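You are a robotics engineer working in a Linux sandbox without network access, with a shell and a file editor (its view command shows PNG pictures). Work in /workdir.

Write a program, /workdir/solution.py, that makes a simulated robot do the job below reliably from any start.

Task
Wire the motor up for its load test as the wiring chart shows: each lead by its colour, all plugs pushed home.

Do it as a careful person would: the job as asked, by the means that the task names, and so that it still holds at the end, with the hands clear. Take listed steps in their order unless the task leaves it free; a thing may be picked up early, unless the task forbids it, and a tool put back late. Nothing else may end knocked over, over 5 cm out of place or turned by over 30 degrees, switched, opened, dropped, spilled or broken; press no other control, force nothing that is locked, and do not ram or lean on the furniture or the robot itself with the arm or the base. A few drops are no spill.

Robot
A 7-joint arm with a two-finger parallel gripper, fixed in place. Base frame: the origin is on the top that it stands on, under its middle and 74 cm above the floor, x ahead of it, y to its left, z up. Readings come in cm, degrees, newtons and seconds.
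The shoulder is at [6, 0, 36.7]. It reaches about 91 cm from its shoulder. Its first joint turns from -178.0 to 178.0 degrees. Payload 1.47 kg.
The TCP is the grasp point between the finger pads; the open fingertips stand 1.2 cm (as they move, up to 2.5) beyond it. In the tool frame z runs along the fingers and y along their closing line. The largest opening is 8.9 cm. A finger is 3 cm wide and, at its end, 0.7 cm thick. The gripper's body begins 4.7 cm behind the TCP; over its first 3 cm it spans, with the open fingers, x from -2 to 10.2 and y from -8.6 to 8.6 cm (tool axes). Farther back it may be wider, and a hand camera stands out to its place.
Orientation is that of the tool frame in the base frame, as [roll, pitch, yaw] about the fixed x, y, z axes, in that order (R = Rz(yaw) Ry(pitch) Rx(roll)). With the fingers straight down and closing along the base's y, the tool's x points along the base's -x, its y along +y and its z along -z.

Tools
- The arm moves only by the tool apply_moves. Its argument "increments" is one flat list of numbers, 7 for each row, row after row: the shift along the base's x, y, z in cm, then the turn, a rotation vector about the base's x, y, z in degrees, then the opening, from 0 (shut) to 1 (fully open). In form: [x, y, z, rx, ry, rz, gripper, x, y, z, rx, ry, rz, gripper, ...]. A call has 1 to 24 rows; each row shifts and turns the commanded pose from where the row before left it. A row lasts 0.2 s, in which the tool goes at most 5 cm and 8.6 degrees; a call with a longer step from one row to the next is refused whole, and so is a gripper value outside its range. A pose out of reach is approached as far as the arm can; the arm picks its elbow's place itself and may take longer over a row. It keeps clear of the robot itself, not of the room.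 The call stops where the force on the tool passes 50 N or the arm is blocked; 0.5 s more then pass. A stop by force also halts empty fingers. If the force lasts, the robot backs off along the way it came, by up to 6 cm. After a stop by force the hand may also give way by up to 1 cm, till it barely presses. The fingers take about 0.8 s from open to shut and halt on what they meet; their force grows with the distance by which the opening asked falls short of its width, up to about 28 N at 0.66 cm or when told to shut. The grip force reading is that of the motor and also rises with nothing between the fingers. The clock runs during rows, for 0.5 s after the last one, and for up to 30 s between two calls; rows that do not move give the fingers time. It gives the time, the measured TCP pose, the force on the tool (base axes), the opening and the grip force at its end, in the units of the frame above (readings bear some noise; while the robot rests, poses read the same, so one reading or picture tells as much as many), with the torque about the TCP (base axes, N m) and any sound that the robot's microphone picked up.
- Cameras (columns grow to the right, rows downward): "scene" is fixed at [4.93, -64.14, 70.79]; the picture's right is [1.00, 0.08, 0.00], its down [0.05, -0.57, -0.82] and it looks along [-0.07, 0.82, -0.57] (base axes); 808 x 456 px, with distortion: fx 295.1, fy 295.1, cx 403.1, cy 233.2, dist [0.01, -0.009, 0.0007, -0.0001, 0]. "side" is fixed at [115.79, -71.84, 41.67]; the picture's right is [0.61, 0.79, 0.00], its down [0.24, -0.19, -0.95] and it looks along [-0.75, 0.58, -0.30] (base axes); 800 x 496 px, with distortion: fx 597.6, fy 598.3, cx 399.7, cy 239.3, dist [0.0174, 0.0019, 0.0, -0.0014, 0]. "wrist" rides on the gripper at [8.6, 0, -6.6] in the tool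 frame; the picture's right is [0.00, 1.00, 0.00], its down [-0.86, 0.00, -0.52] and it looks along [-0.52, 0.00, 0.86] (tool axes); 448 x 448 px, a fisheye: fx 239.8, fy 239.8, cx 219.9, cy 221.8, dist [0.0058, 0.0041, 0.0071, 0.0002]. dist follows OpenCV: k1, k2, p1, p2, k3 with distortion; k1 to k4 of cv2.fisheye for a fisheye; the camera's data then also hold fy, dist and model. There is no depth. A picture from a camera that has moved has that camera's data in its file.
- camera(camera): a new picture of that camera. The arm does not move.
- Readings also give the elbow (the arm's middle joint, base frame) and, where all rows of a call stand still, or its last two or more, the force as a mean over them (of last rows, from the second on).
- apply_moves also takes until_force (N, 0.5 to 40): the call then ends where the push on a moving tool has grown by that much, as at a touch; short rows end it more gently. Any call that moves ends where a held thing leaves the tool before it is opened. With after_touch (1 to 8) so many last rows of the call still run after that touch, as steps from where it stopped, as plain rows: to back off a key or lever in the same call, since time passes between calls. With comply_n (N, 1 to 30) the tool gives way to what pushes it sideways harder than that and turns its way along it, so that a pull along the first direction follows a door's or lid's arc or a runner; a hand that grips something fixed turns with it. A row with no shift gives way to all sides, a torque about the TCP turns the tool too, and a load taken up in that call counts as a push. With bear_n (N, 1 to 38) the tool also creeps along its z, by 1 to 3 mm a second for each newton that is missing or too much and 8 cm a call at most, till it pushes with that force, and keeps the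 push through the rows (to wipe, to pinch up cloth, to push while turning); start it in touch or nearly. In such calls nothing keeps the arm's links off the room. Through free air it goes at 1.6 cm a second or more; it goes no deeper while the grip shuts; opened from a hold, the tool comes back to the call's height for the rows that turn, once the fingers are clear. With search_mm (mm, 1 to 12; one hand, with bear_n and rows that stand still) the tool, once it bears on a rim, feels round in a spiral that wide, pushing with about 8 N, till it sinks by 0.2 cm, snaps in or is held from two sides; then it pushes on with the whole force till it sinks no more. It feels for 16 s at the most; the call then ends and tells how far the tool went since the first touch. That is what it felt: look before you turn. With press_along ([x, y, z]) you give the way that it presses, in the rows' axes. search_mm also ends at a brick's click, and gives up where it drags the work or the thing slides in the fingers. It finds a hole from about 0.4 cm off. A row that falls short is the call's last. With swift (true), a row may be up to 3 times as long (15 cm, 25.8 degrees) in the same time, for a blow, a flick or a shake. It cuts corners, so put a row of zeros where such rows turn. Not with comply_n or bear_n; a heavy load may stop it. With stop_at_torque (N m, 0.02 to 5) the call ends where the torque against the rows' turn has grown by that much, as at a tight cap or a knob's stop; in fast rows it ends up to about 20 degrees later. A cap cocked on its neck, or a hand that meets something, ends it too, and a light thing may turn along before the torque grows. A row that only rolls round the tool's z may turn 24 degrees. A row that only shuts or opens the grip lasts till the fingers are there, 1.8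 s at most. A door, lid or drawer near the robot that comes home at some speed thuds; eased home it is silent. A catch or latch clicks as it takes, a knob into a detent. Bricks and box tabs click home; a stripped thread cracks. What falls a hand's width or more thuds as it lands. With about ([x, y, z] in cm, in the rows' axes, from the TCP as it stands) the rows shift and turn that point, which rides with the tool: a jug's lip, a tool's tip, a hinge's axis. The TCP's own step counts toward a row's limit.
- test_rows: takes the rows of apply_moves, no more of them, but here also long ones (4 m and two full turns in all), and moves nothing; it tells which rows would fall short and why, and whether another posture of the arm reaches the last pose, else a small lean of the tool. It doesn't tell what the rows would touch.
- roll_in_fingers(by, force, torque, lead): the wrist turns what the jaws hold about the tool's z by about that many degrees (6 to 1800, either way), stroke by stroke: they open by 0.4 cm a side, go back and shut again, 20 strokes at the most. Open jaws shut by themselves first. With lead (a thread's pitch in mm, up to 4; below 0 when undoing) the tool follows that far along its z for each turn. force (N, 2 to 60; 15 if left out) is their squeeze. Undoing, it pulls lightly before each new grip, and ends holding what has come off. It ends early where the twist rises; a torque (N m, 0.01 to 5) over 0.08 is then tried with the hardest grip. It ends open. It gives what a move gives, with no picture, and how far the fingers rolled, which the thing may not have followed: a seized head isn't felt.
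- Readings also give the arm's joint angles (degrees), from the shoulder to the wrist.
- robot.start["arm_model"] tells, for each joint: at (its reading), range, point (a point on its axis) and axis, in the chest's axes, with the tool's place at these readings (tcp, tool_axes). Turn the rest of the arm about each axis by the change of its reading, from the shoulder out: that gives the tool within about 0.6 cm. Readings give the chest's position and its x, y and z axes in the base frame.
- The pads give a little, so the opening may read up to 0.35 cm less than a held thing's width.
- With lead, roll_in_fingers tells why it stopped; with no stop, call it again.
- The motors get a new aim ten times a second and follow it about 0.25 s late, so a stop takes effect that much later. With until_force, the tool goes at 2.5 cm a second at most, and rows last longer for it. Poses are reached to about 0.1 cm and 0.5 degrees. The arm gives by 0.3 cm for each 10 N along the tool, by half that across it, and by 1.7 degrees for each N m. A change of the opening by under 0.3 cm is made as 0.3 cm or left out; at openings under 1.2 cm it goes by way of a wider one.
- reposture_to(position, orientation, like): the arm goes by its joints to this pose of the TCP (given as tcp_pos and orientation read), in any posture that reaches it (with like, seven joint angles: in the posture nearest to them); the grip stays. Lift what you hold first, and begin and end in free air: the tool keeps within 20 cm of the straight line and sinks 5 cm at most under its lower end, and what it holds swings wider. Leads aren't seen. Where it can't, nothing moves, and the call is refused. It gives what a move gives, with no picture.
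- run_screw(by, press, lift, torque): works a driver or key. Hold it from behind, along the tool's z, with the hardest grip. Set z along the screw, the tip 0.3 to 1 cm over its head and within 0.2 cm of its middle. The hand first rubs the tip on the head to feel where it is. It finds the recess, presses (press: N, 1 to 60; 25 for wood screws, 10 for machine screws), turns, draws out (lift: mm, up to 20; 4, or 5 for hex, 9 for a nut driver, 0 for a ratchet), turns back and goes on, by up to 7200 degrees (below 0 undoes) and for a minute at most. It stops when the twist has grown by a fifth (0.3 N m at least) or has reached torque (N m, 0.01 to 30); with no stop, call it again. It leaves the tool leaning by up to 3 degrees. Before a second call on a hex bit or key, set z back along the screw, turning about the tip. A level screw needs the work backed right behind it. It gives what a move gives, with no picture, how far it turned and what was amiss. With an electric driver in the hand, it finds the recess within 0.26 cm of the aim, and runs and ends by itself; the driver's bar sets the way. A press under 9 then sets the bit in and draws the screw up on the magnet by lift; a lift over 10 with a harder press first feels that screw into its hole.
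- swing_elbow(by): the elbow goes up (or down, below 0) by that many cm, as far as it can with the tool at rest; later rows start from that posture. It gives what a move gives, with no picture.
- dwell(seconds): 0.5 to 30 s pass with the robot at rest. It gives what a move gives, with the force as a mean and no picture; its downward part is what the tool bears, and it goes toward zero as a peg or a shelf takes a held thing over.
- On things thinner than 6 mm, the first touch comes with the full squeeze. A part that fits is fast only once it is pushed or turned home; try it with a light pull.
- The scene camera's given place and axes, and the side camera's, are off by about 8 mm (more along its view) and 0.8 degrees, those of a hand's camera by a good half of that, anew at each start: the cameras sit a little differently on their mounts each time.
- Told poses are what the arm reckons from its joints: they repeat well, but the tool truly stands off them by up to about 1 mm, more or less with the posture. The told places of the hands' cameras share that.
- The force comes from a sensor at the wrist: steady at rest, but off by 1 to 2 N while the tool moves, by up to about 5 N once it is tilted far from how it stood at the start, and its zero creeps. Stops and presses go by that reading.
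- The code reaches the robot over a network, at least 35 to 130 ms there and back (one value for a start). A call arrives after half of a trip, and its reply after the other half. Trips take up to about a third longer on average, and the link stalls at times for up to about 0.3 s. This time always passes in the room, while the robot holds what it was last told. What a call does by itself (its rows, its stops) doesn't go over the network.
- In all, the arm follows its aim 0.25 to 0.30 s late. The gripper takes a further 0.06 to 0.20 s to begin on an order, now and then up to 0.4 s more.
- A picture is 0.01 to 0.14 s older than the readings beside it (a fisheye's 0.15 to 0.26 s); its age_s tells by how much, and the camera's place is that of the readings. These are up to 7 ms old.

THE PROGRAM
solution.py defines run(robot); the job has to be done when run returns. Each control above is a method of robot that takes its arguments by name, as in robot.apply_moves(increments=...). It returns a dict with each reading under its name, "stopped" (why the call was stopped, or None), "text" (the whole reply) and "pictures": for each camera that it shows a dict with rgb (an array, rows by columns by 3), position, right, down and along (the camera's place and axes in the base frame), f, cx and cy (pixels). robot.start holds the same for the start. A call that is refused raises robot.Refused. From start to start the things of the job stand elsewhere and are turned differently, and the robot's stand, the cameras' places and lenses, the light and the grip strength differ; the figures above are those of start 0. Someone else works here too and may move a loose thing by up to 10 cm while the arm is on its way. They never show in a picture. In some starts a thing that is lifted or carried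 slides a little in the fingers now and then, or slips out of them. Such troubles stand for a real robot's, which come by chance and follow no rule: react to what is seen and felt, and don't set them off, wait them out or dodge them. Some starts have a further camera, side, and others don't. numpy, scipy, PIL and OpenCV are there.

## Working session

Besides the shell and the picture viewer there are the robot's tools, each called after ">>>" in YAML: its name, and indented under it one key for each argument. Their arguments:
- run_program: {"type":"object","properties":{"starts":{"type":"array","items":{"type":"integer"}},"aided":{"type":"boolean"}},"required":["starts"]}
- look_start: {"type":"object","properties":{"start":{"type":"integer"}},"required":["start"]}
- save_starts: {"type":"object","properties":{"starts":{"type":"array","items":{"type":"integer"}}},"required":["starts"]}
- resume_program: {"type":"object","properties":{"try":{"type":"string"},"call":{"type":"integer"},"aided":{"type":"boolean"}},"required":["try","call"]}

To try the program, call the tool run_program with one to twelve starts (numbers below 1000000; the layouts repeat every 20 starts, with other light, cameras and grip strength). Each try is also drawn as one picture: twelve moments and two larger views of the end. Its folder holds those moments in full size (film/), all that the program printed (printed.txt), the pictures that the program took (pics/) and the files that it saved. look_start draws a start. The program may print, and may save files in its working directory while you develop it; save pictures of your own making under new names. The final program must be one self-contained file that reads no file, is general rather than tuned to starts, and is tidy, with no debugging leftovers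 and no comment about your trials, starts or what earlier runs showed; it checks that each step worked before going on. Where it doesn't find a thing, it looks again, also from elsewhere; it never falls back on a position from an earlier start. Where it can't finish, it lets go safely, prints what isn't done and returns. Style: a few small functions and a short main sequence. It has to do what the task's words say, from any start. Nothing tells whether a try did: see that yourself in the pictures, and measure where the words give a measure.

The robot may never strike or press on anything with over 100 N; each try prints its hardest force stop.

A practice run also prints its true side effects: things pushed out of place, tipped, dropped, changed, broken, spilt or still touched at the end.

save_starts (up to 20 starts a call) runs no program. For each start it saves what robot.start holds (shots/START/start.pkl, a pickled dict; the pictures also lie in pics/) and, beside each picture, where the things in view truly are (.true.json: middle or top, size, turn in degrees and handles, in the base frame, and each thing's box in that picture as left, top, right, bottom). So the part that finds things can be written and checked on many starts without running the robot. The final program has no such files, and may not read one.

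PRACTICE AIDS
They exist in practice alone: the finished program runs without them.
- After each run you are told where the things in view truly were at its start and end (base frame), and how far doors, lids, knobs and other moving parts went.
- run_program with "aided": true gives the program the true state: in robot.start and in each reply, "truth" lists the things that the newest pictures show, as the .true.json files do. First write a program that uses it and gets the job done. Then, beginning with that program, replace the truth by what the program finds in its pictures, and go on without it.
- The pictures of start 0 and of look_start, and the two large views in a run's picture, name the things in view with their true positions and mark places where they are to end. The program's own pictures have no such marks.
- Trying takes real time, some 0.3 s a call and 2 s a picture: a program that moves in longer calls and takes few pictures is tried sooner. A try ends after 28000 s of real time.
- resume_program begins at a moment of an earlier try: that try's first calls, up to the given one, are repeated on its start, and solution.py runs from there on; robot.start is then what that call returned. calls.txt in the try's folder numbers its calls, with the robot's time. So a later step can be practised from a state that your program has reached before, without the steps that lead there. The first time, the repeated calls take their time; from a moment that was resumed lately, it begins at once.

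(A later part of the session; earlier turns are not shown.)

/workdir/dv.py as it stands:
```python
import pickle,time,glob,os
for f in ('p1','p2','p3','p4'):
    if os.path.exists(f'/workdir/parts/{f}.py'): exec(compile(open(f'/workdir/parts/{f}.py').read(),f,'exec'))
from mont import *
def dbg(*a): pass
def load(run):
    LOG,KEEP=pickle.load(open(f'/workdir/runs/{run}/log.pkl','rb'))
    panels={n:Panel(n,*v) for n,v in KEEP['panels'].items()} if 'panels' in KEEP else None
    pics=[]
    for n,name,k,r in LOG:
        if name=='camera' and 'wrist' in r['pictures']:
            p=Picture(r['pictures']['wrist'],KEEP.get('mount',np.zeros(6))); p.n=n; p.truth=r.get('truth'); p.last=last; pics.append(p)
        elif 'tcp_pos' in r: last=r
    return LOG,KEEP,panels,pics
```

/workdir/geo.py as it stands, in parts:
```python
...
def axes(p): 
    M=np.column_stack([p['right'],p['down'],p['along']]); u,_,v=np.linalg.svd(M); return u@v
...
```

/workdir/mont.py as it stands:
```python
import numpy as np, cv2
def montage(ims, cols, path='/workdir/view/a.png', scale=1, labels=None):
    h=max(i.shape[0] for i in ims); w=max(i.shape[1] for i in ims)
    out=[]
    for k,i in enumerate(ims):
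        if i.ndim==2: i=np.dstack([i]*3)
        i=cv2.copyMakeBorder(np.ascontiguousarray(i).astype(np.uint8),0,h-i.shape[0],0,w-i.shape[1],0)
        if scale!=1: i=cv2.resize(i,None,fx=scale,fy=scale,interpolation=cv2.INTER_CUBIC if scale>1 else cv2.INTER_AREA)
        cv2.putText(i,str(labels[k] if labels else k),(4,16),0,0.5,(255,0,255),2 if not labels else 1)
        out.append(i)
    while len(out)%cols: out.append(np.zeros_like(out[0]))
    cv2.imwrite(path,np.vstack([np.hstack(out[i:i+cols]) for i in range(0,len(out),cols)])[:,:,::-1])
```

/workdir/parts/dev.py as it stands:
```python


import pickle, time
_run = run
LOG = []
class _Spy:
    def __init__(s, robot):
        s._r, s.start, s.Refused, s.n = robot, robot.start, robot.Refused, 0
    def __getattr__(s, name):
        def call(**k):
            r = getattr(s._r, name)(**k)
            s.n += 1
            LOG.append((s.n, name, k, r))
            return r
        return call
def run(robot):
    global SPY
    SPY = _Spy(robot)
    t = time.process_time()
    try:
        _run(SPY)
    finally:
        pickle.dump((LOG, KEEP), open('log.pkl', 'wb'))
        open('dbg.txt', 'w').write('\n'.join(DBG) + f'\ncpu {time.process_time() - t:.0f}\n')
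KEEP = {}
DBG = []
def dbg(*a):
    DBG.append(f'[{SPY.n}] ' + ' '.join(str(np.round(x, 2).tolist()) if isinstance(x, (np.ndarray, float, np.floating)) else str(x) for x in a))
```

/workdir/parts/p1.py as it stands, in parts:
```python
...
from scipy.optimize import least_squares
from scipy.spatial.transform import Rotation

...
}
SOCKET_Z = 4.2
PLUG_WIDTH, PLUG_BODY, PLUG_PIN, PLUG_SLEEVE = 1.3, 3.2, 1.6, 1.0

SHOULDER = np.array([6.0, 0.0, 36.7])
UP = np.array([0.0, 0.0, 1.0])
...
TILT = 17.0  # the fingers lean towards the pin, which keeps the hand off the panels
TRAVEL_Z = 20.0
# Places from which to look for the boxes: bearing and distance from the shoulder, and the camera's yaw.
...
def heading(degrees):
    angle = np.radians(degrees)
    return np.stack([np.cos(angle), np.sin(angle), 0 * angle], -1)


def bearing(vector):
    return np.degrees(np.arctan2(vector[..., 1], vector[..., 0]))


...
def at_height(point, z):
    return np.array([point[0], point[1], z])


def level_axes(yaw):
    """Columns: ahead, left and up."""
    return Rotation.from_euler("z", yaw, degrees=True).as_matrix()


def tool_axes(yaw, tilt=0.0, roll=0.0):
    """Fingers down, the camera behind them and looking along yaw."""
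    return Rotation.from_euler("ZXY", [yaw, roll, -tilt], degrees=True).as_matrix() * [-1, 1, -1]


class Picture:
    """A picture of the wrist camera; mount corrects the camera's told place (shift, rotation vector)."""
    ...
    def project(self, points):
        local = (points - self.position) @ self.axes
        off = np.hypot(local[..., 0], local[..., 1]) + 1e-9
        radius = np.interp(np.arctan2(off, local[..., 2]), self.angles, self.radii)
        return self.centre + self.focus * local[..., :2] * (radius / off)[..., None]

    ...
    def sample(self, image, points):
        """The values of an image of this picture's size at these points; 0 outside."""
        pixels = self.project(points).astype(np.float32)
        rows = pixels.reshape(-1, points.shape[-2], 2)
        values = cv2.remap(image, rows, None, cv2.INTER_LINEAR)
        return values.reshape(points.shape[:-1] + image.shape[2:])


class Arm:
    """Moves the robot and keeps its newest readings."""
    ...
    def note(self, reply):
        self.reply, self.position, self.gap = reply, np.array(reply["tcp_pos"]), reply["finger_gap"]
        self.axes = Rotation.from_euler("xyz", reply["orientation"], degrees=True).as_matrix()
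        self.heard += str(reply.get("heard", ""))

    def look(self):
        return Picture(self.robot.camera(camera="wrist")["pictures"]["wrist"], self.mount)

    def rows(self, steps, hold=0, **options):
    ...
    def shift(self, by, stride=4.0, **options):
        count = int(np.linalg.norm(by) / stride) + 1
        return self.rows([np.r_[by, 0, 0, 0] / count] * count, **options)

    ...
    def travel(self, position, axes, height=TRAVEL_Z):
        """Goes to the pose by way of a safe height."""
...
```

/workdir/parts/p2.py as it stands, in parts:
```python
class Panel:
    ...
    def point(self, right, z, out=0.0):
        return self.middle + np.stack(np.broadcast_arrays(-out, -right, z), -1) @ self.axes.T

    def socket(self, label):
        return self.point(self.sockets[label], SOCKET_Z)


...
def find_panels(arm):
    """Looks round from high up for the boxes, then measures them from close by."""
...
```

View /workdir/view/a.png

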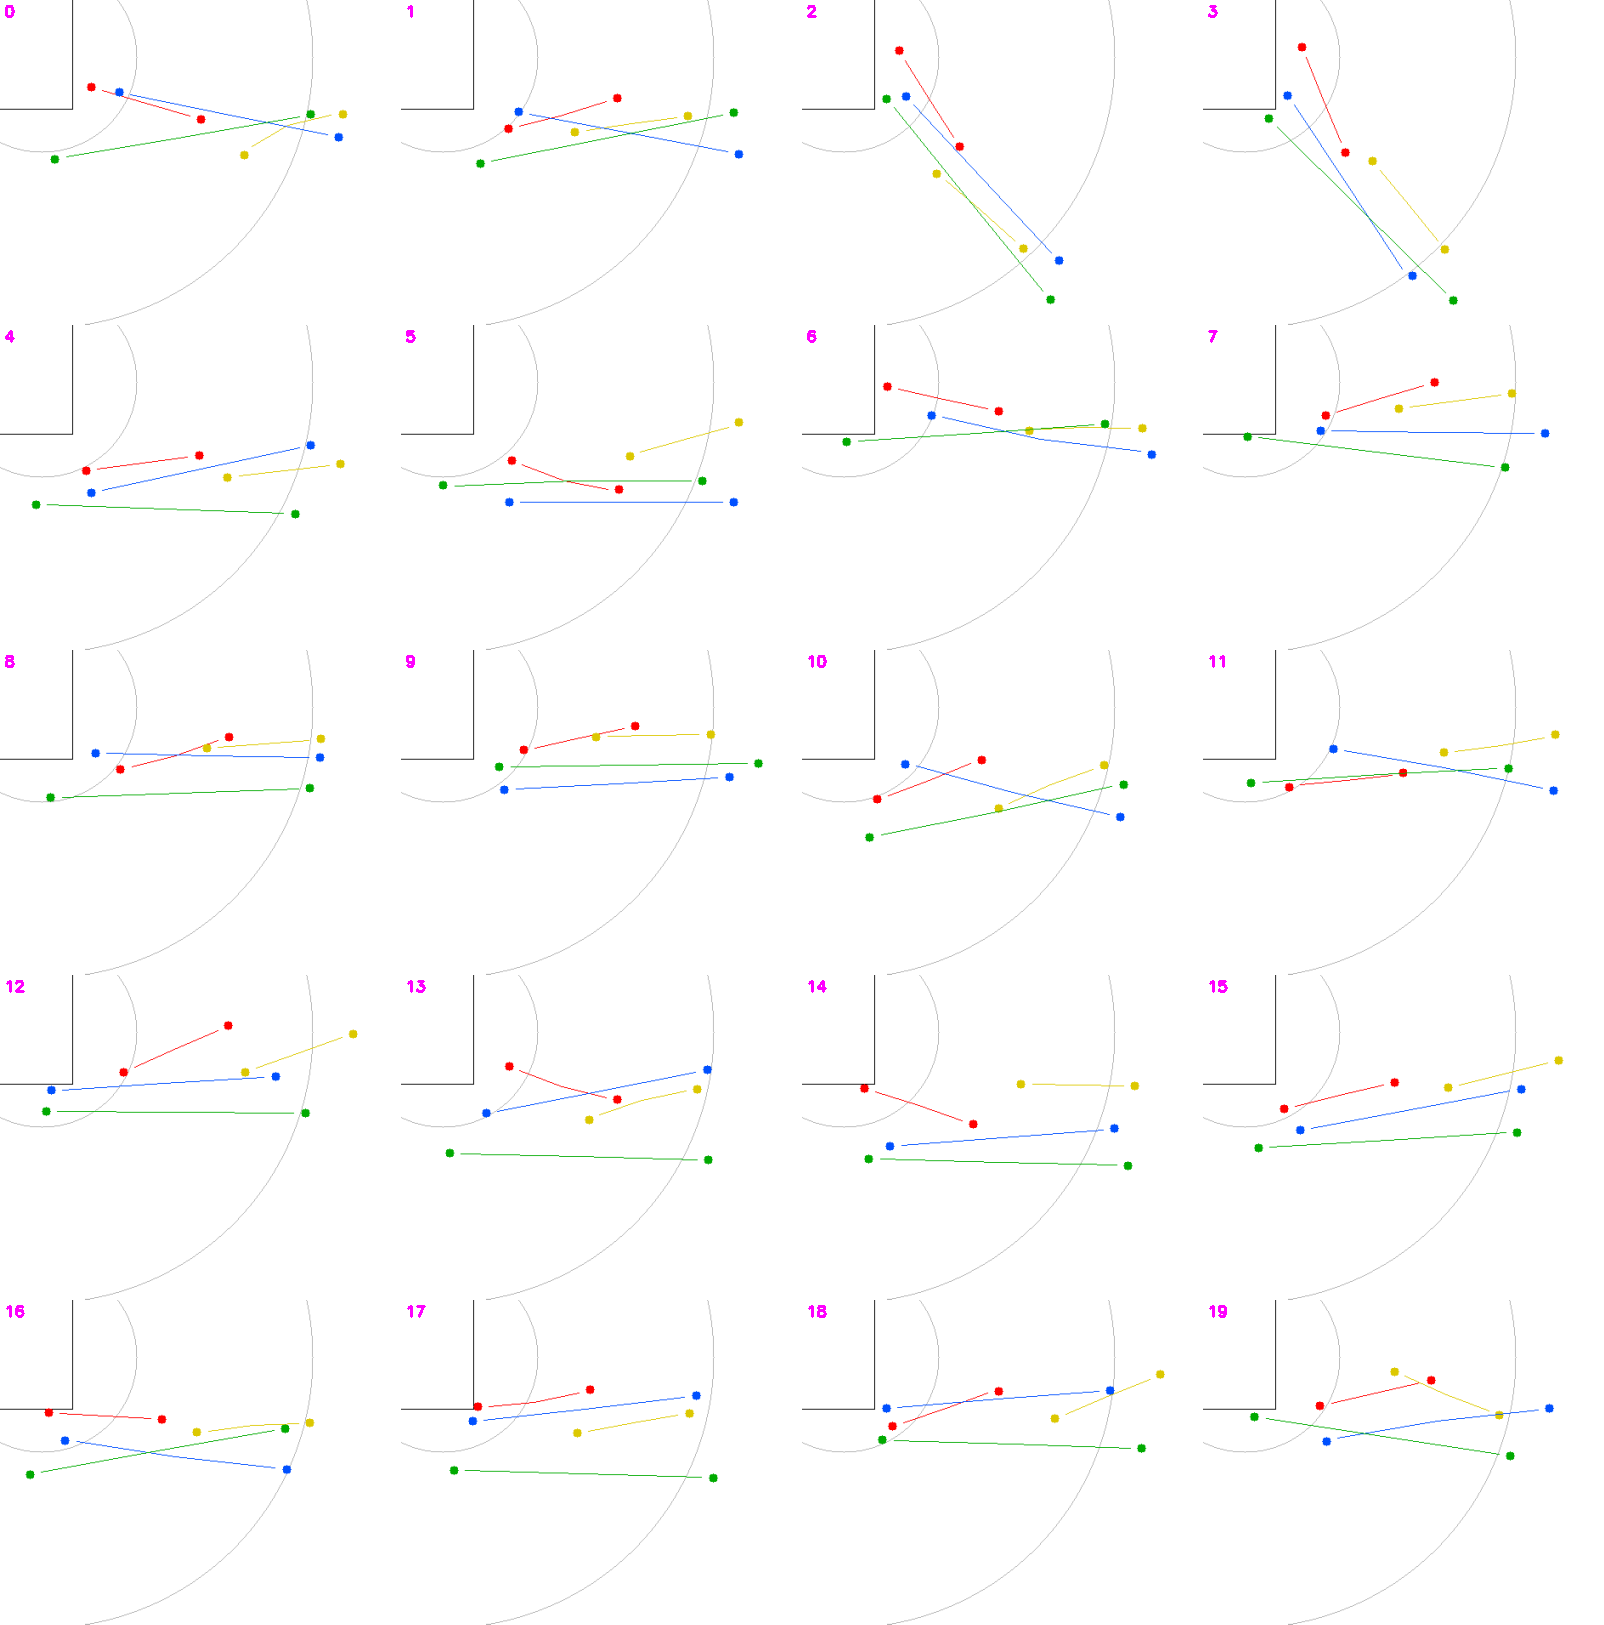

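```bash
cd /workdir
python - <<'E'
import pickle,numpy as np
s=pickle.load(open('shots/0/start.pkl','rb'))
print(s.keys()); print(s['arm_model'])
from dv import *
LOG,KEEP,panels,pics=load('010_start0')
print([r['text'] for n,name,k,r in LOG if name=='apply_moves'][3])
E
grep -rl test_rows runs/*/calls.txt; ls runs/008_start0; head -c 1500 runs/008_start0/printed.txt; ls runs/005_start0/pics | tail -12
```

```text
dict_keys(['stopped', 'text', 'time_s', 'tcp_pos', 'orientation', 'contact_force', 'ft_torque', 'finger_gap', 'finger_force', 'joint angles', 'elbow', 'chest position', 'chest axes', 'pictures', 'arm_model'])
{'at': [55.13, -12.7, -24.0, 127.85, -5.78, 64.12, -145.64], 'range': [[-175.0, 175.0], [-116.0, 118.0], [-175.0, 175.0], [-3.0, 181.0], [-175.0, 175.0], [-95.0, 178.0], [-175.0, 175.0]], 'point': [[6.0, 0.0, 0.0], [6.0, 0.0, 0.0], [2.32, -5.28, 28.59], [6.74, -2.67, 29.64], [35.43, 15.88, 21.5], [35.43, 15.88, 21.5], [41.69, 20.12, 11.77]], 'axis': [[0.0, 0.0, 1.0], [-0.8204, 0.5717, 0.0], [-0.1257, -0.1803, 0.9755], [-0.5226, 0.8479, 0.0894], [0.743, 0.5044, -0.44], [-0.5621, 0.8271, -0.001], [-0.0026, -0.003, -1.0]], 'slides': [False, False, False, False, False, False, False], 'tcp': [41.65, 20.07, -3.21], 'tool_axes': [[-1.0, 0.0027, 0.0026], [0.0027, 1.0, -0.003], [-0.0026, -0.003, -1.0]]}
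time_s: 10.8
tcp_pos: [30.69, -19.11, 14.0]
orientation: [-179.9, 10.3, -89.9]
contact_force: [0.2, 0.1, 0.2]
ft_torque: [-0.01, 0.02, 0.01]
finger_gap: 8.88
finger_force: 0.1
joint angles: [-44.5, -2.4, 3.4, 155.0, 13.9, 34.9, 36.8]
elbow: [9.11, -2.59, 66.2]
joints allow a turn about the tool's z of: [140.0, -210.0]
chest position: [0.01, -0.01, 36.68]
chest axes: [[1.0, 0.0, 0.0], [0.0, 1.0, 0.0], [0.0, 0.0, 1.0]]
runs/002_start0/calls.txt
runs/003_start0/calls.txt
calls.txt
film
film.png
log.pkl
pics
printed.txt
solution.py
--- 0 0 0
[ 53.2  -11.3    6.57] [53.22, -11.3, 6.55] [-179.9, 24.1, -89.9] [-0.3  0.1 -0.2] [ 0.02 -0.04 -0.03] None
[ 53.16 -11.01   6.55] [53.15, -11.05, 6.51] [-179.4, 24.1, -90.2] [-0.6 -1.3 -0.2] [0.05 0.02 0.  ] None
[ 53.13 -10.72   6.51] [53.15, -10.93, 6.56] [-179.3, 23.9, -90.3] [-0.5 -3.7 -0.5] [ 0.06  0.02 -0.01] None
[ 53.11 -10.44   6.46] [53.14, -10.84, 6.52] [-179.9, 24.4, -90.8] [-0.5 -5.6 -0.4] [ 0.    0.03 -0.01] None
[ 53.09 -10.14   6.44] [53.12, -10.44, 6.48] [-179.8, 24.6, -90.7] [-0.2 -4.5  0.2] [ 0.05  0.02 -0.  ] None
[53.08 -9.86  6.42] [53.13, -10.4, 6.48] [-179.8, 24.5, -90.5] [-0.5 -7.2  0.1] [ 0.02 -0.   -0.  ] None
[53.06 -9.57  6.41] [53.12, -10.34, 6.46] [-179.7, 24.8, -90.9] [-0.8 -9.4 -0.6] [ 0.05 -0.03 -0.01] None
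[53.   -9.28  6.36] [53.1, -10.29, 6.47] [-179.5, 24.8, -91.0] [ -0.4 -12.2  -1.1] [ 0.05 -0.    0.02] None
[52.99 -9.    6.28] [53.08, -10.24, 6.45] [-179.4, 25.1, -91.1] [ -1.1 -14.4   0. ] [0.04 0.02 0.03] None
[52.95 -8.71  6.26] [53.12, -9.84, 6.4] [-179.7, 25.5, -90.8] [  0.3 -13.4  -0.1] [ 0.04 -0.    0.05] snap
[ 52.95 -13.     6.26] [52.98, -13.05, 6.23] [179.9, 26.6, -90.4] F [0.0, 0.3, 0.3] [-0.06, 0.0, 0.03] 1.32 ['heard: pop']
--- 0.1 0.1 0
[ 53.3  -11.3    6.67] [53.36, -11.37, 6.69] [-179.8, 23.8, -90.1] [ 0.2 -0.7  0.4] [-0.04 -0.01 -0.01] None
[ 53.3  -10.98   6.72] [53.34, -11.36, 6.71] [-179.8, 23.5, -90.3] [ 0.2 -3.8 -0. ] [-0.03 -0.01 -0.02] None
[ 53.3  -10.67   6.74] [53.32, -11.33, 6.73] [-179.6, 22.9, -9060_side.json
060_side.png
062_wrist.json
062_wrist.png
064_wrist.json
064_wrist.png
065_side.json
065_side.png
068_wrist.json
068_wrist.png
069_side.json
069_side.png
```

```bash
cd /workdir
cat > t5.py <<'E'
from dv import *
import json
LOG,KEEP,panels,pics=load('010_start0')
ims=[]
for p in pics[KEEP['n']+2:]:
    T=[np.array(t['centre']) for t in p.truth if 'plug' in t['name']]
    c=min(T,key=lambda c:np.linalg.norm(c-p.position))
    u,v=p.project(c).astype(int)
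    im=cv2.copyMakeBorder(p.rgb,60,60,60,60,0)[v+10:v+110,u+10:u+110]
    ims.append(cv2.resize(im,None,fx=3.5,fy=3.5,interpolation=cv2.INTER_CUBIC).clip(0,255))
ims+= [cv2.resize(pics[k].rgb,(350,350)) for k in (1,2,3,8)]
montage(ims,4)
E
python t5.py; grep -n camera runs/005_start0/calls.txt | head -30; ls runs/005_start0/pics | grep wrist.png
```

```text
5:5 13.5 s camera
7:7 16.6 s camera
9:9 17.7 s camera
17:17 32.1 s camera
21:21 38.3 s camera
23:23 40.4 s camera
24:24 40.5 s camera
26:26 41.8 s camera
27:27 41.9 s camera
29:29 46.2 s camera
30:30 46.3 s camera
32:32 48.6 s camera
33:33 48.7 s camera
37:37 52.5 s camera
41:41 56.3 s camera
45:45 60.1 s camera
49:49 63.9 s camera
50:50 64.0 s camera
52:52 66.5 s camera
54:54 67.6 s camera
55:55 67.7 s camera
57:57 69.1 s camera
58:58 69.1 s camera
000_wrist.png
021_wrist.png
026_wrist.png
028_wrist.png
032_wrist.png
035_wrist.png
039_wrist.png
044_wrist.png
049_wrist.png
054_wrist.png
059_wrist.png
062_wrist.png
064_wrist.png
068_wrist.png
```

View /workdir/view/a.png

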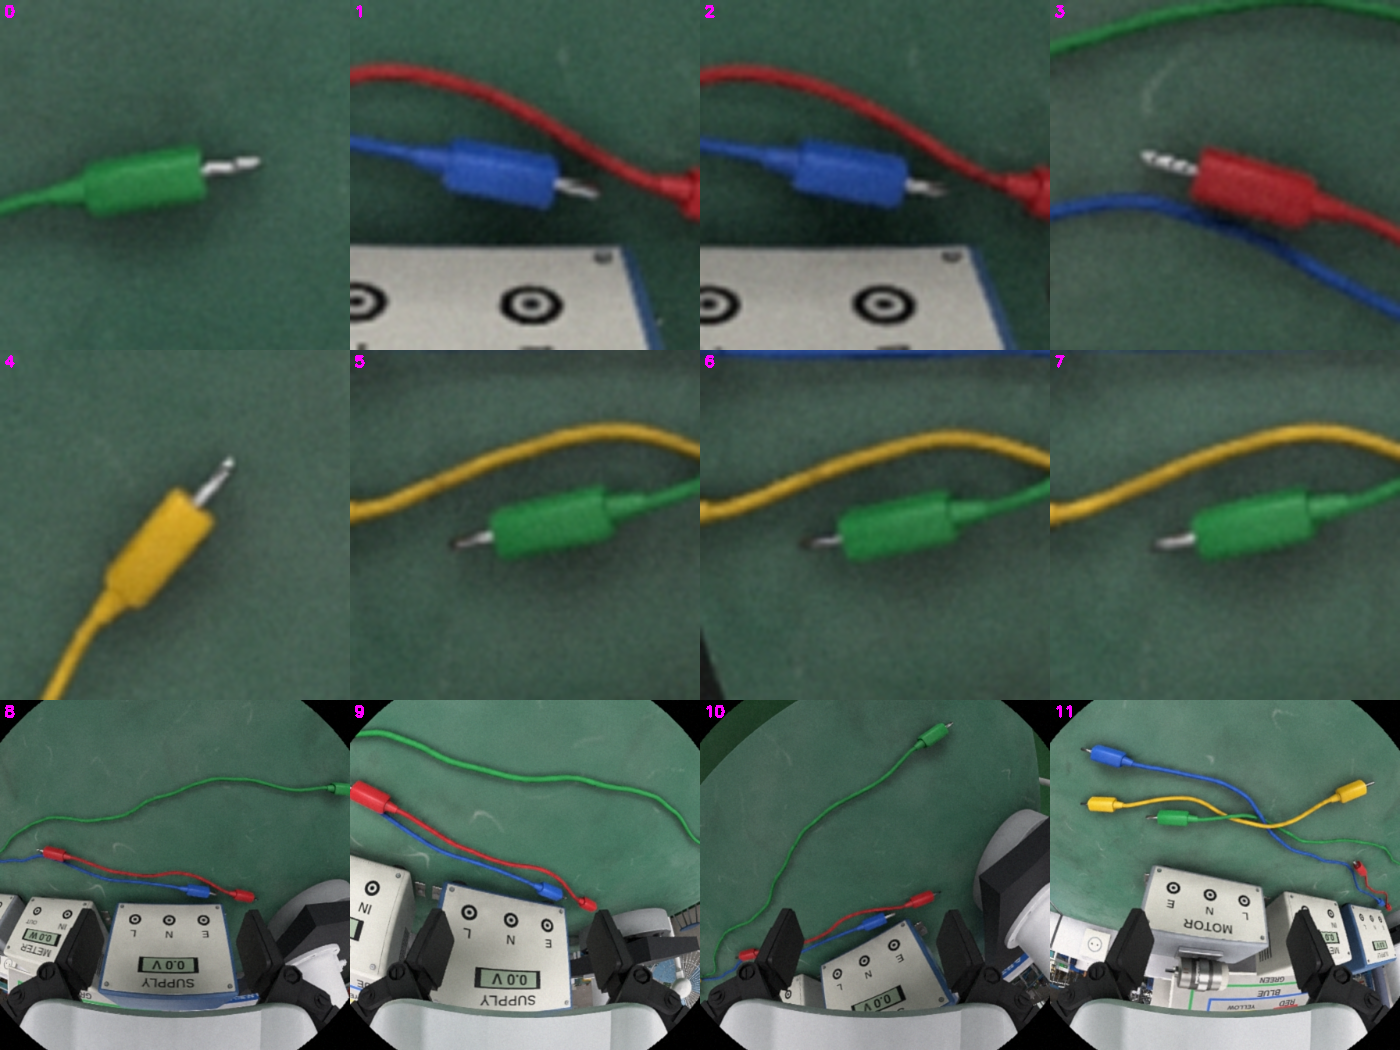

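```bash
cd /workdir && cat > parts/p3.py <<'E'


def colour_shares(picture, row):
    """For each lead's colour, how much of it each pixel shows (0 to 1), judged against the bench's colour."""
    bench = picture.sample(picture.rgb, row.point(np.linspace(-50, 45, 60), 0, np.linspace(3, 26, 20)[:, None]))
    logs = np.log((cv2.GaussianBlur(picture.rgb, (0, 0), 0.6) + 5) / (np.median(bench[bench.min(2) > 8], 0) + 5))
    chroma = logs[..., ::2] - logs[..., 1:2]
    shares = {}
    for colour, hue in HUES.items():
        along, across = np.moveaxis(chroma @ np.array([[hue[0], hue[1]], [hue[1], -hue[0]]]) / np.dot(hue, hue), -1, 0)
        shares[colour] = np.clip(along - 2 * np.maximum(abs(across) - 0.25, 0), 0, 1).astype(np.float32)
    return shares


def plug_parts(front, axes):
    """The corners of a plug's body and of its sleeve; front is the middle of the face that bears the pin."""
    circle = heading(np.arange(0, 360, 22.5))[:, [2, 0, 1]]
    square = np.sign(circle) * abs(circle) ** 0.5 * PLUG_WIDTH / 2
    body = np.vstack([square, square - [PLUG_BODY, 0, 0]])
    sleeve = np.vstack([circle * 0.36 - [PLUG_BODY, 0, 0], circle * 0.24 - [PLUG_BODY + PLUG_SLEEVE, 0, 0]])
    return front + body @ axes.T, front + sleeve @ axes.T


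def outside(picture, corners, pixels):
    """How far the pixels lie outside the outline of a convex thing."""
    sides = ConvexHull(picture.project(corners)).equations
    return (pixels @ sides[:, :2].T + sides[:, 2]).max(-1)


def fit_plug(picture, share, hidden, place, slack):
    """Fits a plug's outline to its colour. place(values) gives its front and axes; slack is the values' spread."""
    pixels = np.argwhere(~hidden)[:, ::-1]
    values = np.zeros(len(slack))
    for margin, blur in ((14, 2.0), (5, 0.7)):
        pixels = np.argwhere(~hidden)[:, ::-1]
        pixels = pixels[outside(picture, plug_parts(*place(values))[0], pixels) < margin]
        seen = np.clip(share[pixels[:, 1], pixels[:, 0]] * 1.6 - 0.3, 0, 1)

        def errors(values):
            distance = np.min([outside(picture, part, pixels) for part in plug_parts(*place(values))], 0)
            return np.r_[expit(-distance / blur) - seen, values / slack]

        fit = least_squares(errors, values, x_scale=slack, max_nfev=25)
        values = fit.x
    return values, (fit.fun ** 2).sum() / (seen.sum() + 1)
E
python - <<'E'
import re
s=open('/workdir/parts/p1.py').read()
s=s.replace("from scipy.spatial.transform import Rotation","from scipy.sparse import csgraph\nfrom scipy.spatial import ConvexHull, cKDTree\nfrom scipy.spatial.transform import Rotation\nfrom scipy.special import expit")
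s=s.replace("SOCKET_Z = 4.2\n","SOCKET_Z = 4.2\n# The leads' colours against the bench's: the logarithms of red over green and of blue over green.\nHUES = {\"red\": (1.58, 0.24), \"yellow\": (0.57, -1.3), \"blue\": (-0.24, 0.84), \"green\": (-0.66, -0.46)}\n")
s=s.replace('''    def look(self):
''','''    def look(self):
        self.note(self.robot.dwell(seconds=0.5))
''')
open('/workdir/parts/p1.py','w').write(s)
E
cat > t5.py <<'E'
from dv import *
import dv
ims=[]
for run in ('010_start0','010_start10','010_start13'):
  LOG,KEEP,panels,pics=load(run)
  for p in pics[KEEP['n']+2:]:
    T=[(np.array(t['centre']),t['name'].split()[0]) for t in p.truth if 'plug' in t['name']]
    c,col=min(T,key=lambda c:np.linalg.norm(c[0]-p.position))
    sh=colour_shares(p,panels['meter'])
    hidden=np.max([v for k,v in sh.items() if k!=col],0)>0.4
    best=None
    yaws=np.arange(0,360,10)
    sc=[p.sample(sh[col],c+np.linspace(-2.3,0.7,10)[:,None]*heading(y)).sum() for y in yaws]
    y0=yaws[np.argmax(ndimage.uniform_filter1d(sc,5,mode='wrap'))]
    out=[]
    for L in (2.8,2.9,3.0,3.1,3.2):
        dv.PLUG_BODY=L
        place=lambda v:(at_height(c+0.8*heading(y0),0.65)+[v[0],v[1],0],level_axes(y0+v[2]))
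        v,e=fit_plug(p,sh[col],hidden,place,np.array([1,1,20.]))
        out.append((e,L,v))
    e,L,v=min(out,key=lambda o:o[0]); dv.PLUG_BODY=L
    f,ax=place(v)
    print(col,round(e,3),L,np.round((f-c)@ax,2),round(v[2],1),round(np.linalg.norm(c-p.position)))
    u,w=p.project(c).astype(int)
    if run=='010_start10':
      for src in (p.rgb,np.dstack([sh[col]*255]*3)):
        im=cv2.resize(cv2.copyMakeBorder(src,60,60,60,60,0)[w+20:w+100,u+20:u+100],None,fx=4,fy=4,interpolation=cv2.INTER_CUBIC).clip(0,255).astype(np.uint8)
        for part in plug_parts(f,ax):
            q=((p.project(part)-[u-40,w-40]+.5)*4-.5).astype(np.int32)
            cv2.polylines(im,[cv2.convexHull(q)],True,(255,0,255))
        ims.append(im)
montage(ims,4,scale=0.8)
E
time python t5.py
```

```text
green 0.031 3.2 [ 0.61  0.03 -0.05] 0.4 23
blue 0.071 3.2 [ 0.74 -0.07 -0.05] -2.2 25
blue 0.075 3.2 [ 0.71 -0.03 -0.05] -1.8 25
red 0.039 3.2 [ 0.87  0.07 -0.05] 4.6 23
yellow 0.018 3.1 [ 0.66 -0.   -0.05] 0.9 23
green 0.031 3.2 [ 0.86 -0.02 -0.05] 3.4 23
green 0.029 3.2 [ 0.91  0.05 -0.05] 2.9 24
green 0.026 3.2 [ 0.8   0.03 -0.05] 3.1 23
green 0.04 3.1 [ 0.73  0.08 -0.05] 2.1 24
green 0.072 3.0 [ 0.65  0.06 -0.05] 1.9 23
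red 0.027 3.2 [ 0.79  0.11 -0.05] 5.8 25
yellow 0.021 3.1 [ 0.73 -0.08 -0.05] -3.7 23
yellow 0.029 3.2 [ 0.78  0.03 -0.05] -2.9 24
blue 0.028 3.2 [ 0.77 -0.04 -0.05] -2.3 24
blue 0.031 3.2 [ 0.93 -0.03 -0.05] -2.3 25
blue 0.028 3.2 [ 0.55  0.01 -0.05] -2.7 24
green 0.027 3.2 [ 0.83  0.1  -0.05] -1.5 23
blue 0.045 3.2 [ 0.92  0.14 -0.05] 1.3 23
blue 0.038 3.2 [ 0.89  0.09 -0.05] 1.8 24
yellow 0.024 3.2 [ 0.96  0.22 -0.05] 6.2 23
red 0.063 3.2 [ 0.89 -0.06 -0.35] -7.2 23
yellow 0.036 3.2 [ 0.94 -0.19 -0.05] -0.6 23
yellow 0.023 3.2 [ 0.51 -0.11 -0.05] -0.9 23
green 0.021 3.1 [ 0.56 -0.14 -0.05] -2.9 24
real	0m19.214s
user	0m35.609s
sys	0m1.350s
```

View /workdir/view/a.png

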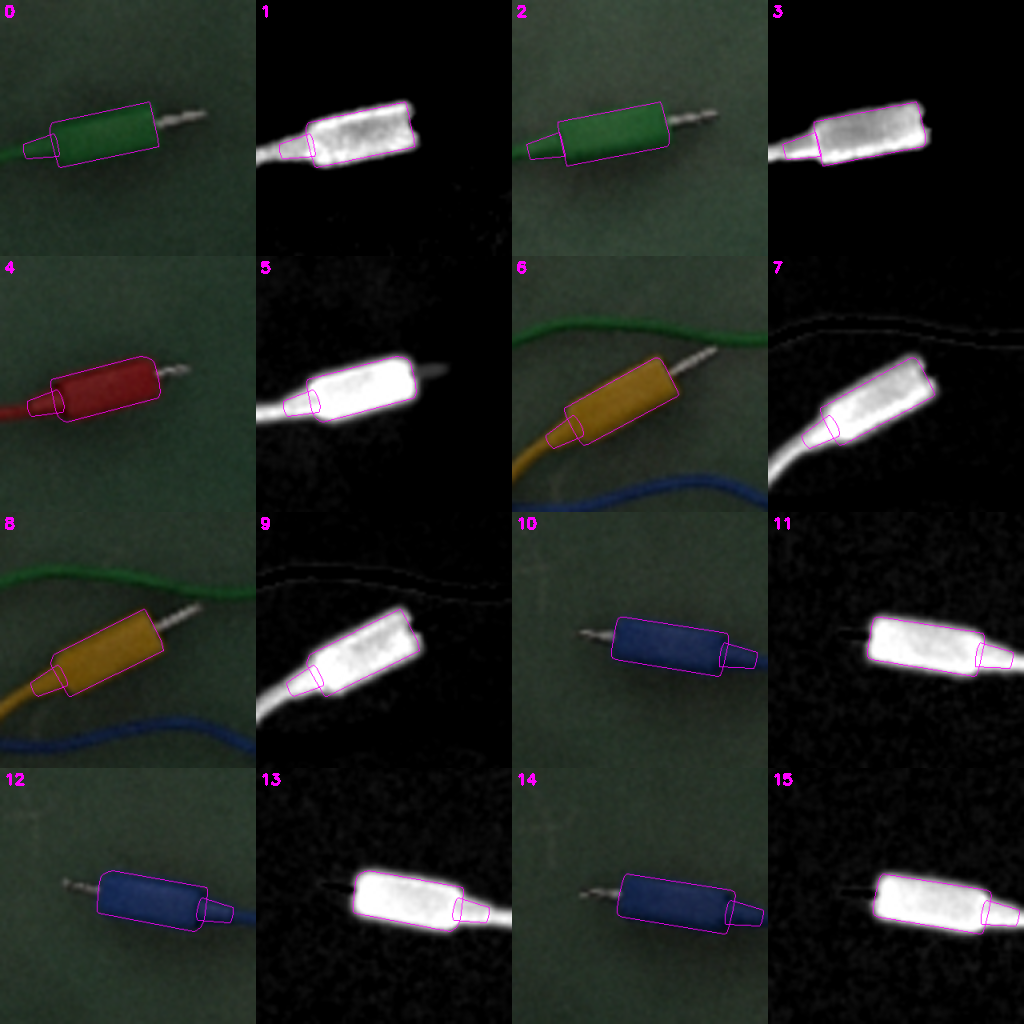

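```bash
cd /workdir && python - <<'E'
import pickle,numpy as np
print({tuple(np.round(np.array(s['chest position'])+s['arm_model']['point'][1],1)) for s in (pickle.load(open(f'shots/{k}/start.pkl','rb')) for k in range(20))})
E
cat >> parts/p3.py <<'E'


def find_plugs(points, own, others):
    """The front and yaw of each loose plug in a mask of its colour, the largest first."""
    disc = cv2.getStructuringElement(cv2.MORPH_ELLIPSE, (9, 9))
    labels, count = ndimage.label(ndimage.binary_opening(own | (others & ndimage.binary_closing(own, disc)), disc))
    plugs = []
    for blob in sorted((points[labels == n + 1] for n in range(count)), key=len, reverse=True):
        middle, axis = blob.mean(0), np.linalg.svd(blob - blob.mean(0), full_matrices=False)[2][0]
        near = points[own] - middle
        along = near[np.linalg.norm(near, axis=1) < 4.5] @ axis
        axis = -axis * np.sign(along[abs(along) > 2].sum() + 1e-9)
        if len(blob) * CELL ** 2 > 2.2:
            plugs.append((at_height(middle + axis * (PLUG_BODY / 2 + 0.1), PLUG_WIDTH / 2), bearing(axis)))
    return plugs


def trace(points, start):
    """The middle line of a lead, in steps of half a cm from start to its farthest seen point."""
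    points = np.vstack([at_height(start, points[0, 2]), points[::3]])
    tree = cKDTree(points)
    links = tree.sparse_distance_matrix(tree, 6.0, output_type="coo_matrix").tocsr()
    before = csgraph.dijkstra(links.power(1.5), indices=0, return_predecessors=True)[1]
    lengths = csgraph.dijkstra(csgraph.reconstruct_path(links, before), indices=0)
    chain = [np.where(np.isfinite(lengths), lengths, 0).argmax()]
    while chain[-1]:
        chain.append(before[chain[-1]])
    line = np.array([points[near].mean(0) for near in tree.query_ball_point(points[chain[::-1]], 0.7)])
    line[0] = points[0]
    way = np.r_[0, np.linalg.norm(np.diff(line, axis=0), axis=1).cumsum()]
    return np.column_stack([np.interp(np.arange(0, way[-1] + 0.01, 0.5), way, values) for values in line.T])


class Bench:
    """The leads in front of the boxes, as seen from above."""

    def __init__(self, panels, pictures, plugged):
        row = panels["meter"]
        points = row.point(np.arange(-56, 52, CELL), 0.5, np.arange(0.6, BENCH_DEPTH, CELL)[:, None])
        costs, layers = [], []
        for picture in pictures:
            x, y = np.moveaxis(picture.project(points) - picture.centre, -1, 0)
            cost = np.where((abs(x) > 215) | (y < -215) | (np.hypot(x, y) > 255), 100, np.where(y > 45, 3, 1))
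            costs.append(cost * np.linalg.norm(points - picture.position, axis=2))
            shares = np.dstack(list(colour_shares(picture, row).values()))
            pixels = np.dstack(np.meshgrid(*map(np.arange, shares.shape[1::-1])))
            for name, label in plugged:
                shares[outside(picture, plug_parts(panels[name].socket(label), row.axes)[0], pixels) < 3] = 0
            layers.append(picture.sample(shares, points))
        shares = np.take_along_axis(np.array(layers), np.argmin(costs, 0)[None, ..., None], 0)[0]
        self.cable, self.plugs = {}, {}
        for index, colour in enumerate(HUES):
            labels = ndimage.label(shares[..., index] > 0.4, np.ones((3, 3)))[0]
            self.cable[colour] = points[(labels > 0) & (np.bincount(labels.ravel())[labels] > 25)]
            self.plugs[colour] = find_plugs(points, shares[..., index] > 0.5, shares.max(2) > 0.3)
        self.shares, self.points = shares, points
E
sed -i 's/^TRAVEL_Z = 20.0/TRAVEL_Z = 20.0\nBENCH_DEPTH, CELL = 28.0, 0.1  # from the panels to the front edge; the grain of the view from above/' parts/p1.py
cat > parts/probe2.py <<'E'


def survey_pictures(arm, panels):
    row = panels["meter"]
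    places = [row.point(right, 18, 8) for right in (-26, -3, 20)]
    pictures = []
    for place in sorted(places, key=lambda p: np.linalg.norm(p - arm.position)):
        while np.linalg.norm((place - SHOULDER)[:2]) < 26:
            place = place - row.axes[:, 1] * 0.5 - row.axes[:, 0] * 0.5
        arm.travel(place, tool_axes(row.yaw, -10), 18)
        pictures.append(arm.look())
    return pictures


def run(robot):
    arm = Arm(robot)
    arm.shift(UP * (48 - arm.position[2]))
    euler = Rotation.from_matrix(tool_axes(60, 10)).as_euler("xyz", degrees=True)
    arm.note(robot.reposture_to(position=[28, -35.6, 46], orientation=euler.tolist(), like=[-60, 0, 0, 105, 0, 85, 60]))
    panels = find_panels(arm)
    pics=[Picture(r['pictures']['wrist'],arm.mount) for n,name,k,r in LOG if name=='camera']
    dbg(len(pics), arm.mount[:3], np.degrees(arm.mount[3:]), *[np.r_[p.middle[:2],p.yaw] for p in panels.values()])
    KEEP['mount']=arm.mount; KEEP['panels']={n:[*p.middle[:2],p.yaw] for n,p in panels.items()}; KEEP['n']=len(pics)
    survey_pictures(arm, panels)
E
cat parts/p1.py parts/p2.py parts/p3.py parts/probe2.py parts/dev.py > solution.py
```

```text
{(np.float64(6.0), np.float64(-0.0), np.float64(36.7))}
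```

>>> run_program:
  starts: [3,7,9,12,17,18]
  aided: true

```text
start 3: the program ran to its end; ended at 50 s after 47 calls; force stops 0; side effects: none; picture: runs/011_start3/film.png
truly, at the start (base frame, cm): red test lead middle [26.5, -11.1, 0.3]; red test plug middle [20.9, 2.7, 0.7], turned 127.0 degrees; red test plug middle [32.2, -24.9, 0.7], turned 71.0 degrees; yellow test lead middle [48.9, -38.7, 0.3]; yellow test plug middle [39.4, -27.2, 0.7], turned 165.0 degrees; yellow test plug middle [58.3, -50.2, 0.7], turned 117.0 degrees; blue test lead middle [33.3, -34.3, 0.3]; blue test plug middle [17.1, -10.0, 0.7], turned 78.0 degrees; blue test plug middle [49.7, -57.0, 0.7], turned -136.0 degrees; green test lead middle [36.4, -39.9, 0.3]; green test plug middle [12.2, -16.0, 0.7], turned 141.0 degrees; green test plug middle [60.5, -63.6, 0.7], turned 179.0 degrees
truly, at the end (base frame, cm): red test lead middle [26.5, -11.1, 0.3]; red test plug middle [20.9, 2.7, 0.7], turned 127.0 degrees; red test plug middle [32.2, -24.9, 0.7], turned 71.0 degrees; yellow test lead middle [48.9, -38.7, 0.3]; yellow test plug middle [39.4, -27.2, 0.7], turned 165.0 degrees; yellow test plug middle [58.3, -50.2, 0.7], turned 117.0 degrees; blue test lead middle [33.3, -34.3, 0.3]; blue test plug middle [17.1, -10.0, 0.7], turned 78.0 degrees; blue test plug middle [49.7, -57.0, 0.7], turned -136.0 degrees; green test lead middle [36.4, -39.9, 0.3]; green test plug middle [12.2, -16.0, 0.7], turned 141.0 degrees; green test plug middle [60.5, -63.6, 0.7], turned 179.0 degrees

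start 7: the program ran to its end; ended at 54 s after 49 calls; force stops 0; side effects: none; picture: runs/011_start7/film.png
truly, at the start (base frame, cm): red test lead middle [41.3, -4.3, 0.3]; red test plug middle [27.0, -8.7, 0.7], turned -148.0 degrees; red test plug middle [55.5, 0.1, 0.7], turned 156.0 degrees; yellow test lead middle [61.0, -4.9, 0.3]; yellow test plug middle [46.2, -6.9, 0.7], turned -136.0 degrees; yellow test plug middle [75.7, -2.9, 0.7], turned 175.0 degrees; blue test lead middle [55.1, -13.0, 0.3]; blue test plug middle [25.7, -12.7, 0.7], turned -175.0 degrees; blue test plug middle [84.5, -13.3, 0.7], turned 161.0 degrees; green test lead middle [40.3, -18.3, 0.3]; green test plug middle [6.7, -14.2, 0.7], turned -153.0 degrees; green test plug middle [74.0, -22.3, 0.7], turned -163.0 degrees
truly, at the end (base frame, cm): red test lead middle [41.3, -4.3, 0.3]; red test plug middle [27.0, -8.7, 0.7], turned -148.0 degrees; red test plug middle [55.5, 0.1, 0.7], turned 156.0 degrees; yellow test lead middle [61.0, -4.9, 0.3]; yellow test plug middle [46.2, -6.9, 0.7], turned -136.0 degrees; yellow test plug middle [75.7, -2.9, 0.7], turned 175.0 degrees; blue test lead middle [55.1, -13.0, 0.3]; blue test plug middle [25.7, -12.7, 0.7], turned -175.0 degrees; blue test plug middle [84.5, -13.3, 0.7], turned 161.0 degrees; green test lead middle [40.3, -18.3, 0.3]; green test plug middle [6.7, -14.2, 0.7], turned -153.0 degrees; green test plug middle [74.0, -22.3, 0.7], turned -163.0 degrees

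start 9: the program ran to its end; ended at 51 s after 47 calls; force stops 0; side effects: none; picture: runs/011_start9/film.png
truly, at the start (base frame, cm): red test lead middle [41.7, -8.0, 0.3]; red test plug middle [27.1, -11.2, 0.7], turned -153.0 degrees; red test plug middle [56.2, -4.8, 0.7], turned 152.0 degrees; yellow test lead middle [61.0, -7.4, 0.3]; yellow test plug middle [46.1, -7.7, 0.7], turned -143.0 degrees; yellow test plug middle [75.9, -7.1, 0.7], turned 169.0 degrees; blue test lead middle [51.4, -19.9, 0.3]; blue test plug middle [22.1, -21.5, 0.7], turned -171.0 degrees; blue test plug middle [80.8, -18.3, 0.7], turned 165.0 degrees; green test lead middle [54.6, -15.1, 0.3]; green test plug middle [20.7, -15.6, 0.7], turned -146.0 degrees; green test plug middle [88.5, -14.6, 0.7], turned -156.0 degrees
truly, at the end (base frame, cm): red test lead middle [41.7, -8.0, 0.3]; red test plug middle [27.1, -11.2, 0.7], turned -153.0 degrees; red test plug middle [56.2, -4.8, 0.7], turned 152.0 degrees; yellow test lead middle [61.0, -7.4, 0.3]; yellow test plug middle [46.1, -7.7, 0.7], turned -143.0 degrees; yellow test plug middle [75.9, -7.1, 0.7], turned 169.0 degrees; blue test lead middle [51.4, -19.9, 0.3]; blue test plug middle [22.1, -21.5, 0.7], turned -171.0 degrees; blue test plug middle [80.8, -18.3, 0.7], turned 165.0 degrees; green test lead middle [54.6, -15.1, 0.3]; green test plug middle [20.7, -15.6, 0.7], turned -146.0 degrees; green test plug middle [88.5, -14.6, 0.7], turned -156.0 degrees

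start 12: the program ran to its end; ended at 51 s after 47 calls; force stops 0; side effects: none; picture: runs/011_start12/film.png
truly, at the start (base frame, cm): red test lead middle [41.1, -4.3, 0.3]; red test plug middle [27.4, -10.4, 0.7], turned -141.0 degrees; red test plug middle [54.7, 1.7, 0.7], turned 163.0 degrees; yellow test lead middle [73.3, -5.4, 0.3]; yellow test plug middle [59.2, -10.4, 0.7], turned -124.0 degrees; yellow test plug middle [87.3, -0.4, 0.7], turned -173.0 degrees; blue test lead middle [37.7, -13.3, 0.3]; blue test plug middle [8.4, -15.2, 0.7], turned -171.0 degrees; blue test plug middle [67.1, -11.5, 0.7], turned 165.0 degrees; green test lead middle [40.9, -20.9, 0.3]; green test plug middle [7.0, -20.6, 0.7], turned -147.0 degrees; green test plug middle [74.8, -21.2, 0.7], turned -157.0 degrees
truly, at the end (base frame, cm): red test lead middle [41.1, -4.3, 0.3]; red test plug middle [27.4, -10.4, 0.7], turned -141.0 degrees; red test plug middle [54.7, 1.7, 0.7], turned 163.0 degrees; yellow test lead middle [73.3, -5.4, 0.3]; yellow test plug middle [59.2, -10.4, 0.7], turned -124.0 degrees; yellow test plug middle [87.3, -0.4, 0.7], turned -173.0 degrees; blue test lead middle [37.7, -13.3, 0.3]; blue test plug middle [8.4, -15.2, 0.7], turned -171.0 degrees; blue test plug middle [67.1, -11.5, 0.7], turned 165.0 degrees; green test lead middle [40.9, -20.9, 0.3]; green test plug middle [7.0, -20.6, 0.7], turned -147.0 degrees; green test plug middle [74.8, -21.2, 0.7], turned -157.0 degrees

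start 17: the program ran to its end; ended at 52 s after 47 calls; force stops 0; side effects: none; picture: runs/011_start17/film.png
truly, at the start (base frame, cm): red test lead middle [29.8, -11.7, 0.3]; red test plug middle [15.1, -12.9, 0.7], turned 158.0 degrees; red test plug middle [44.5, -8.4, 0.7], turned 167.0 degrees; yellow test lead middle [55.7, -17.2, 0.3]; yellow test plug middle [41.1, -19.8, 0.7], turned -134.0 degrees; yellow test plug middle [70.4, -14.6, 0.7], turned 178.0 degrees; blue test lead middle [43.0, -13.5, 0.3]; blue test plug middle [13.7, -16.7, 0.7], turned -169.0 degrees; blue test plug middle [72.2, -10.1, 0.7], turned -175.0 degrees; green test lead middle [42.7, -30.5, 0.3]; green test plug middle [8.8, -29.5, 0.7], turned -148.0 degrees; green test plug middle [76.6, -31.5, 0.7], turned -158.0 degrees
truly, at the end (base frame, cm): red test lead middle [29.8, -11.7, 0.3]; red test plug middle [15.1, -12.9, 0.7], turned 158.0 degrees; red test plug middle [44.5, -8.4, 0.7], turned 167.0 degrees; yellow test lead middle [55.7, -17.2, 0.3]; yellow test plug middle [41.1, -19.8, 0.7], turned -134.0 degrees; yellow test plug middle [70.4, -14.6, 0.7], turned 178.0 degrees; blue test lead middle [43.0, -13.5, 0.3]; blue test plug middle [13.7, -16.7, 0.7], turned -169.0 degrees; blue test plug middle [72.2, -10.1, 0.7], turned -175.0 degrees; green test lead middle [42.7, -30.5, 0.3]; green test plug middle [8.8, -29.5, 0.7], turned -148.0 degrees; green test plug middle [76.6, -31.5, 0.7], turned -158.0 degrees

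start 18: the program ran to its end; ended at 56 s after 50 calls; force stops 0; side effects: none; picture: runs/011_start18/film.png
truly, at the start (base frame, cm): red test lead middle [32.6, -13.3, 0.3]; red test plug middle [18.7, -18.0, 0.7], turned 151.0 degrees; red test plug middle [46.5, -8.9, 0.7], turned 31.0 degrees; yellow test lead middle [74.9, -10.2, 0.3]; yellow test plug middle [61.2, -15.9, 0.7], turned -124.0 degrees; yellow test plug middle [88.7, -4.5, 0.7], turned -167.0 degrees; blue test lead middle [46.3, -10.9, 0.3]; blue test plug middle [17.1, -13.3, 0.7], turned 118.0 degrees; blue test plug middle [75.6, -8.7, 0.7], turned -140.0 degrees; green test lead middle [49.9, -22.7, 0.3]; green test plug middle [16.0, -21.6, 0.7], turned -148.0 degrees; green test plug middle [83.8, -23.8, 0.7], turned -158.0 degrees
truly, at the end (base frame, cm): red test lead middle [32.6, -13.3, 0.3]; red test plug middle [18.7, -18.0, 0.7], turned 151.0 degrees; red test plug middle [46.5, -8.9, 0.7], turned 31.0 degrees; yellow test lead middle [74.9, -10.2, 0.3]; yellow test plug middle [61.2, -15.9, 0.7], turned -124.0 degrees; yellow test plug middle [88.7, -4.5, 0.7], turned -167.0 degrees; blue test lead middle [46.3, -10.9, 0.3]; blue test plug middle [17.1, -13.3, 0.7], turned 118.0 degrees; blue test plug middle [75.6, -8.7, 0.7], turned -140.0 degrees; green test lead middle [49.9, -22.7, 0.3]; green test plug middle [16.0, -21.6, 0.7], turned -148.0 degrees; green test plug middle [83.8, -23.8, 0.7], turned -158.0 degrees
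```

```bash
cd /workdir
cat >> dv.py <<'E'
RGB={'red':(255,40,40),'yellow':(240,210,0),'blue':(50,110,255),'green':(0,200,0)}
def draw_bench(b,row,k=0.7):
    im=np.tensordot(b.shares,np.array(list(RGB.values())),1).clip(0,255).astype(np.uint8)
    im=np.ascontiguousarray(cv2.copyMakeBorder(im,30,4,0,0,0,value=(60,60,60)))
    def px(p):
        l=(np.asarray(p)-row.middle)@row.axes
        return np.stack([(-l[...,1]+56)/CELL,(-l[...,0]-0.6)/CELL+30],-1).astype(np.int32)
    cv2.polylines(im,[px([[14,23,0],[14,-13.5,0],[-14,-13.5,0]])],False,(128,128,128))
    for r in (24,70): cv2.polylines(im,[px(SHOULDER+r*heading(np.arange(-120,30,3)))],False,(80,80,80))
    for c in RGB:
        for f,y in b.plugs[c]:
            cv2.arrowedLine(im,tuple(px(f-3.2*heading(y)).tolist()),tuple(px(f+1.6*heading(y)).tolist()),(255,255,255),1,tipLength=.2)
    return im,px
E
cat > t5.py <<'E'
from dv import *
ims=[]
for s in (3,7,9,12,17,18):
    LOG,KEEP,panels,pics=load(f'011_start{s}')
    t=time.process_time()
    b=Bench(panels,pics[-3:],[])
    im,px=draw_bench(b,panels['meter'])
    for c in RGB:
        if b.plugs[c]:
            path=trace(b.cable[c],b.plugs[c][0][0])
            cv2.polylines(im,[px(path)],False,(255,255,255))
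    print(s,KEEP['n'],np.round(KEEP['panels']['meter'],2),{c:len(b.plugs[c]) for c in RGB},round(time.process_time()-t,1))
    ims.append(im)
montage(ims,2,scale=0.8,labels=[3,7,9,12,17,18])
E
python t5.py
```

```text
3 10 [ 44.44 -26.09  45.07] {'red': 1, 'yellow': 2, 'blue': 2, 'green': 2} 0.7
7 11 [49.8   3.12 89.96] {'red': 2, 'yellow': 2, 'blue': 2, 'green': 2} 0.6
9 10 [50.01 -2.11 89.93] {'red': 2, 'yellow': 2, 'blue': 2, 'green': 2} 0.6
12 10 [49.87  2.95 89.98] {'red': 2, 'yellow': 2, 'blue': 2, 'green': 2} 0.6
17 10 [50.   -7.1  90.04] {'red': 2, 'yellow': 2, 'blue': 2, 'green': 2} 0.6
18 11 [49.95 -7.08 90.01] {'red': 2, 'yellow': 1, 'blue': 2, 'green': 2} 0.6
```

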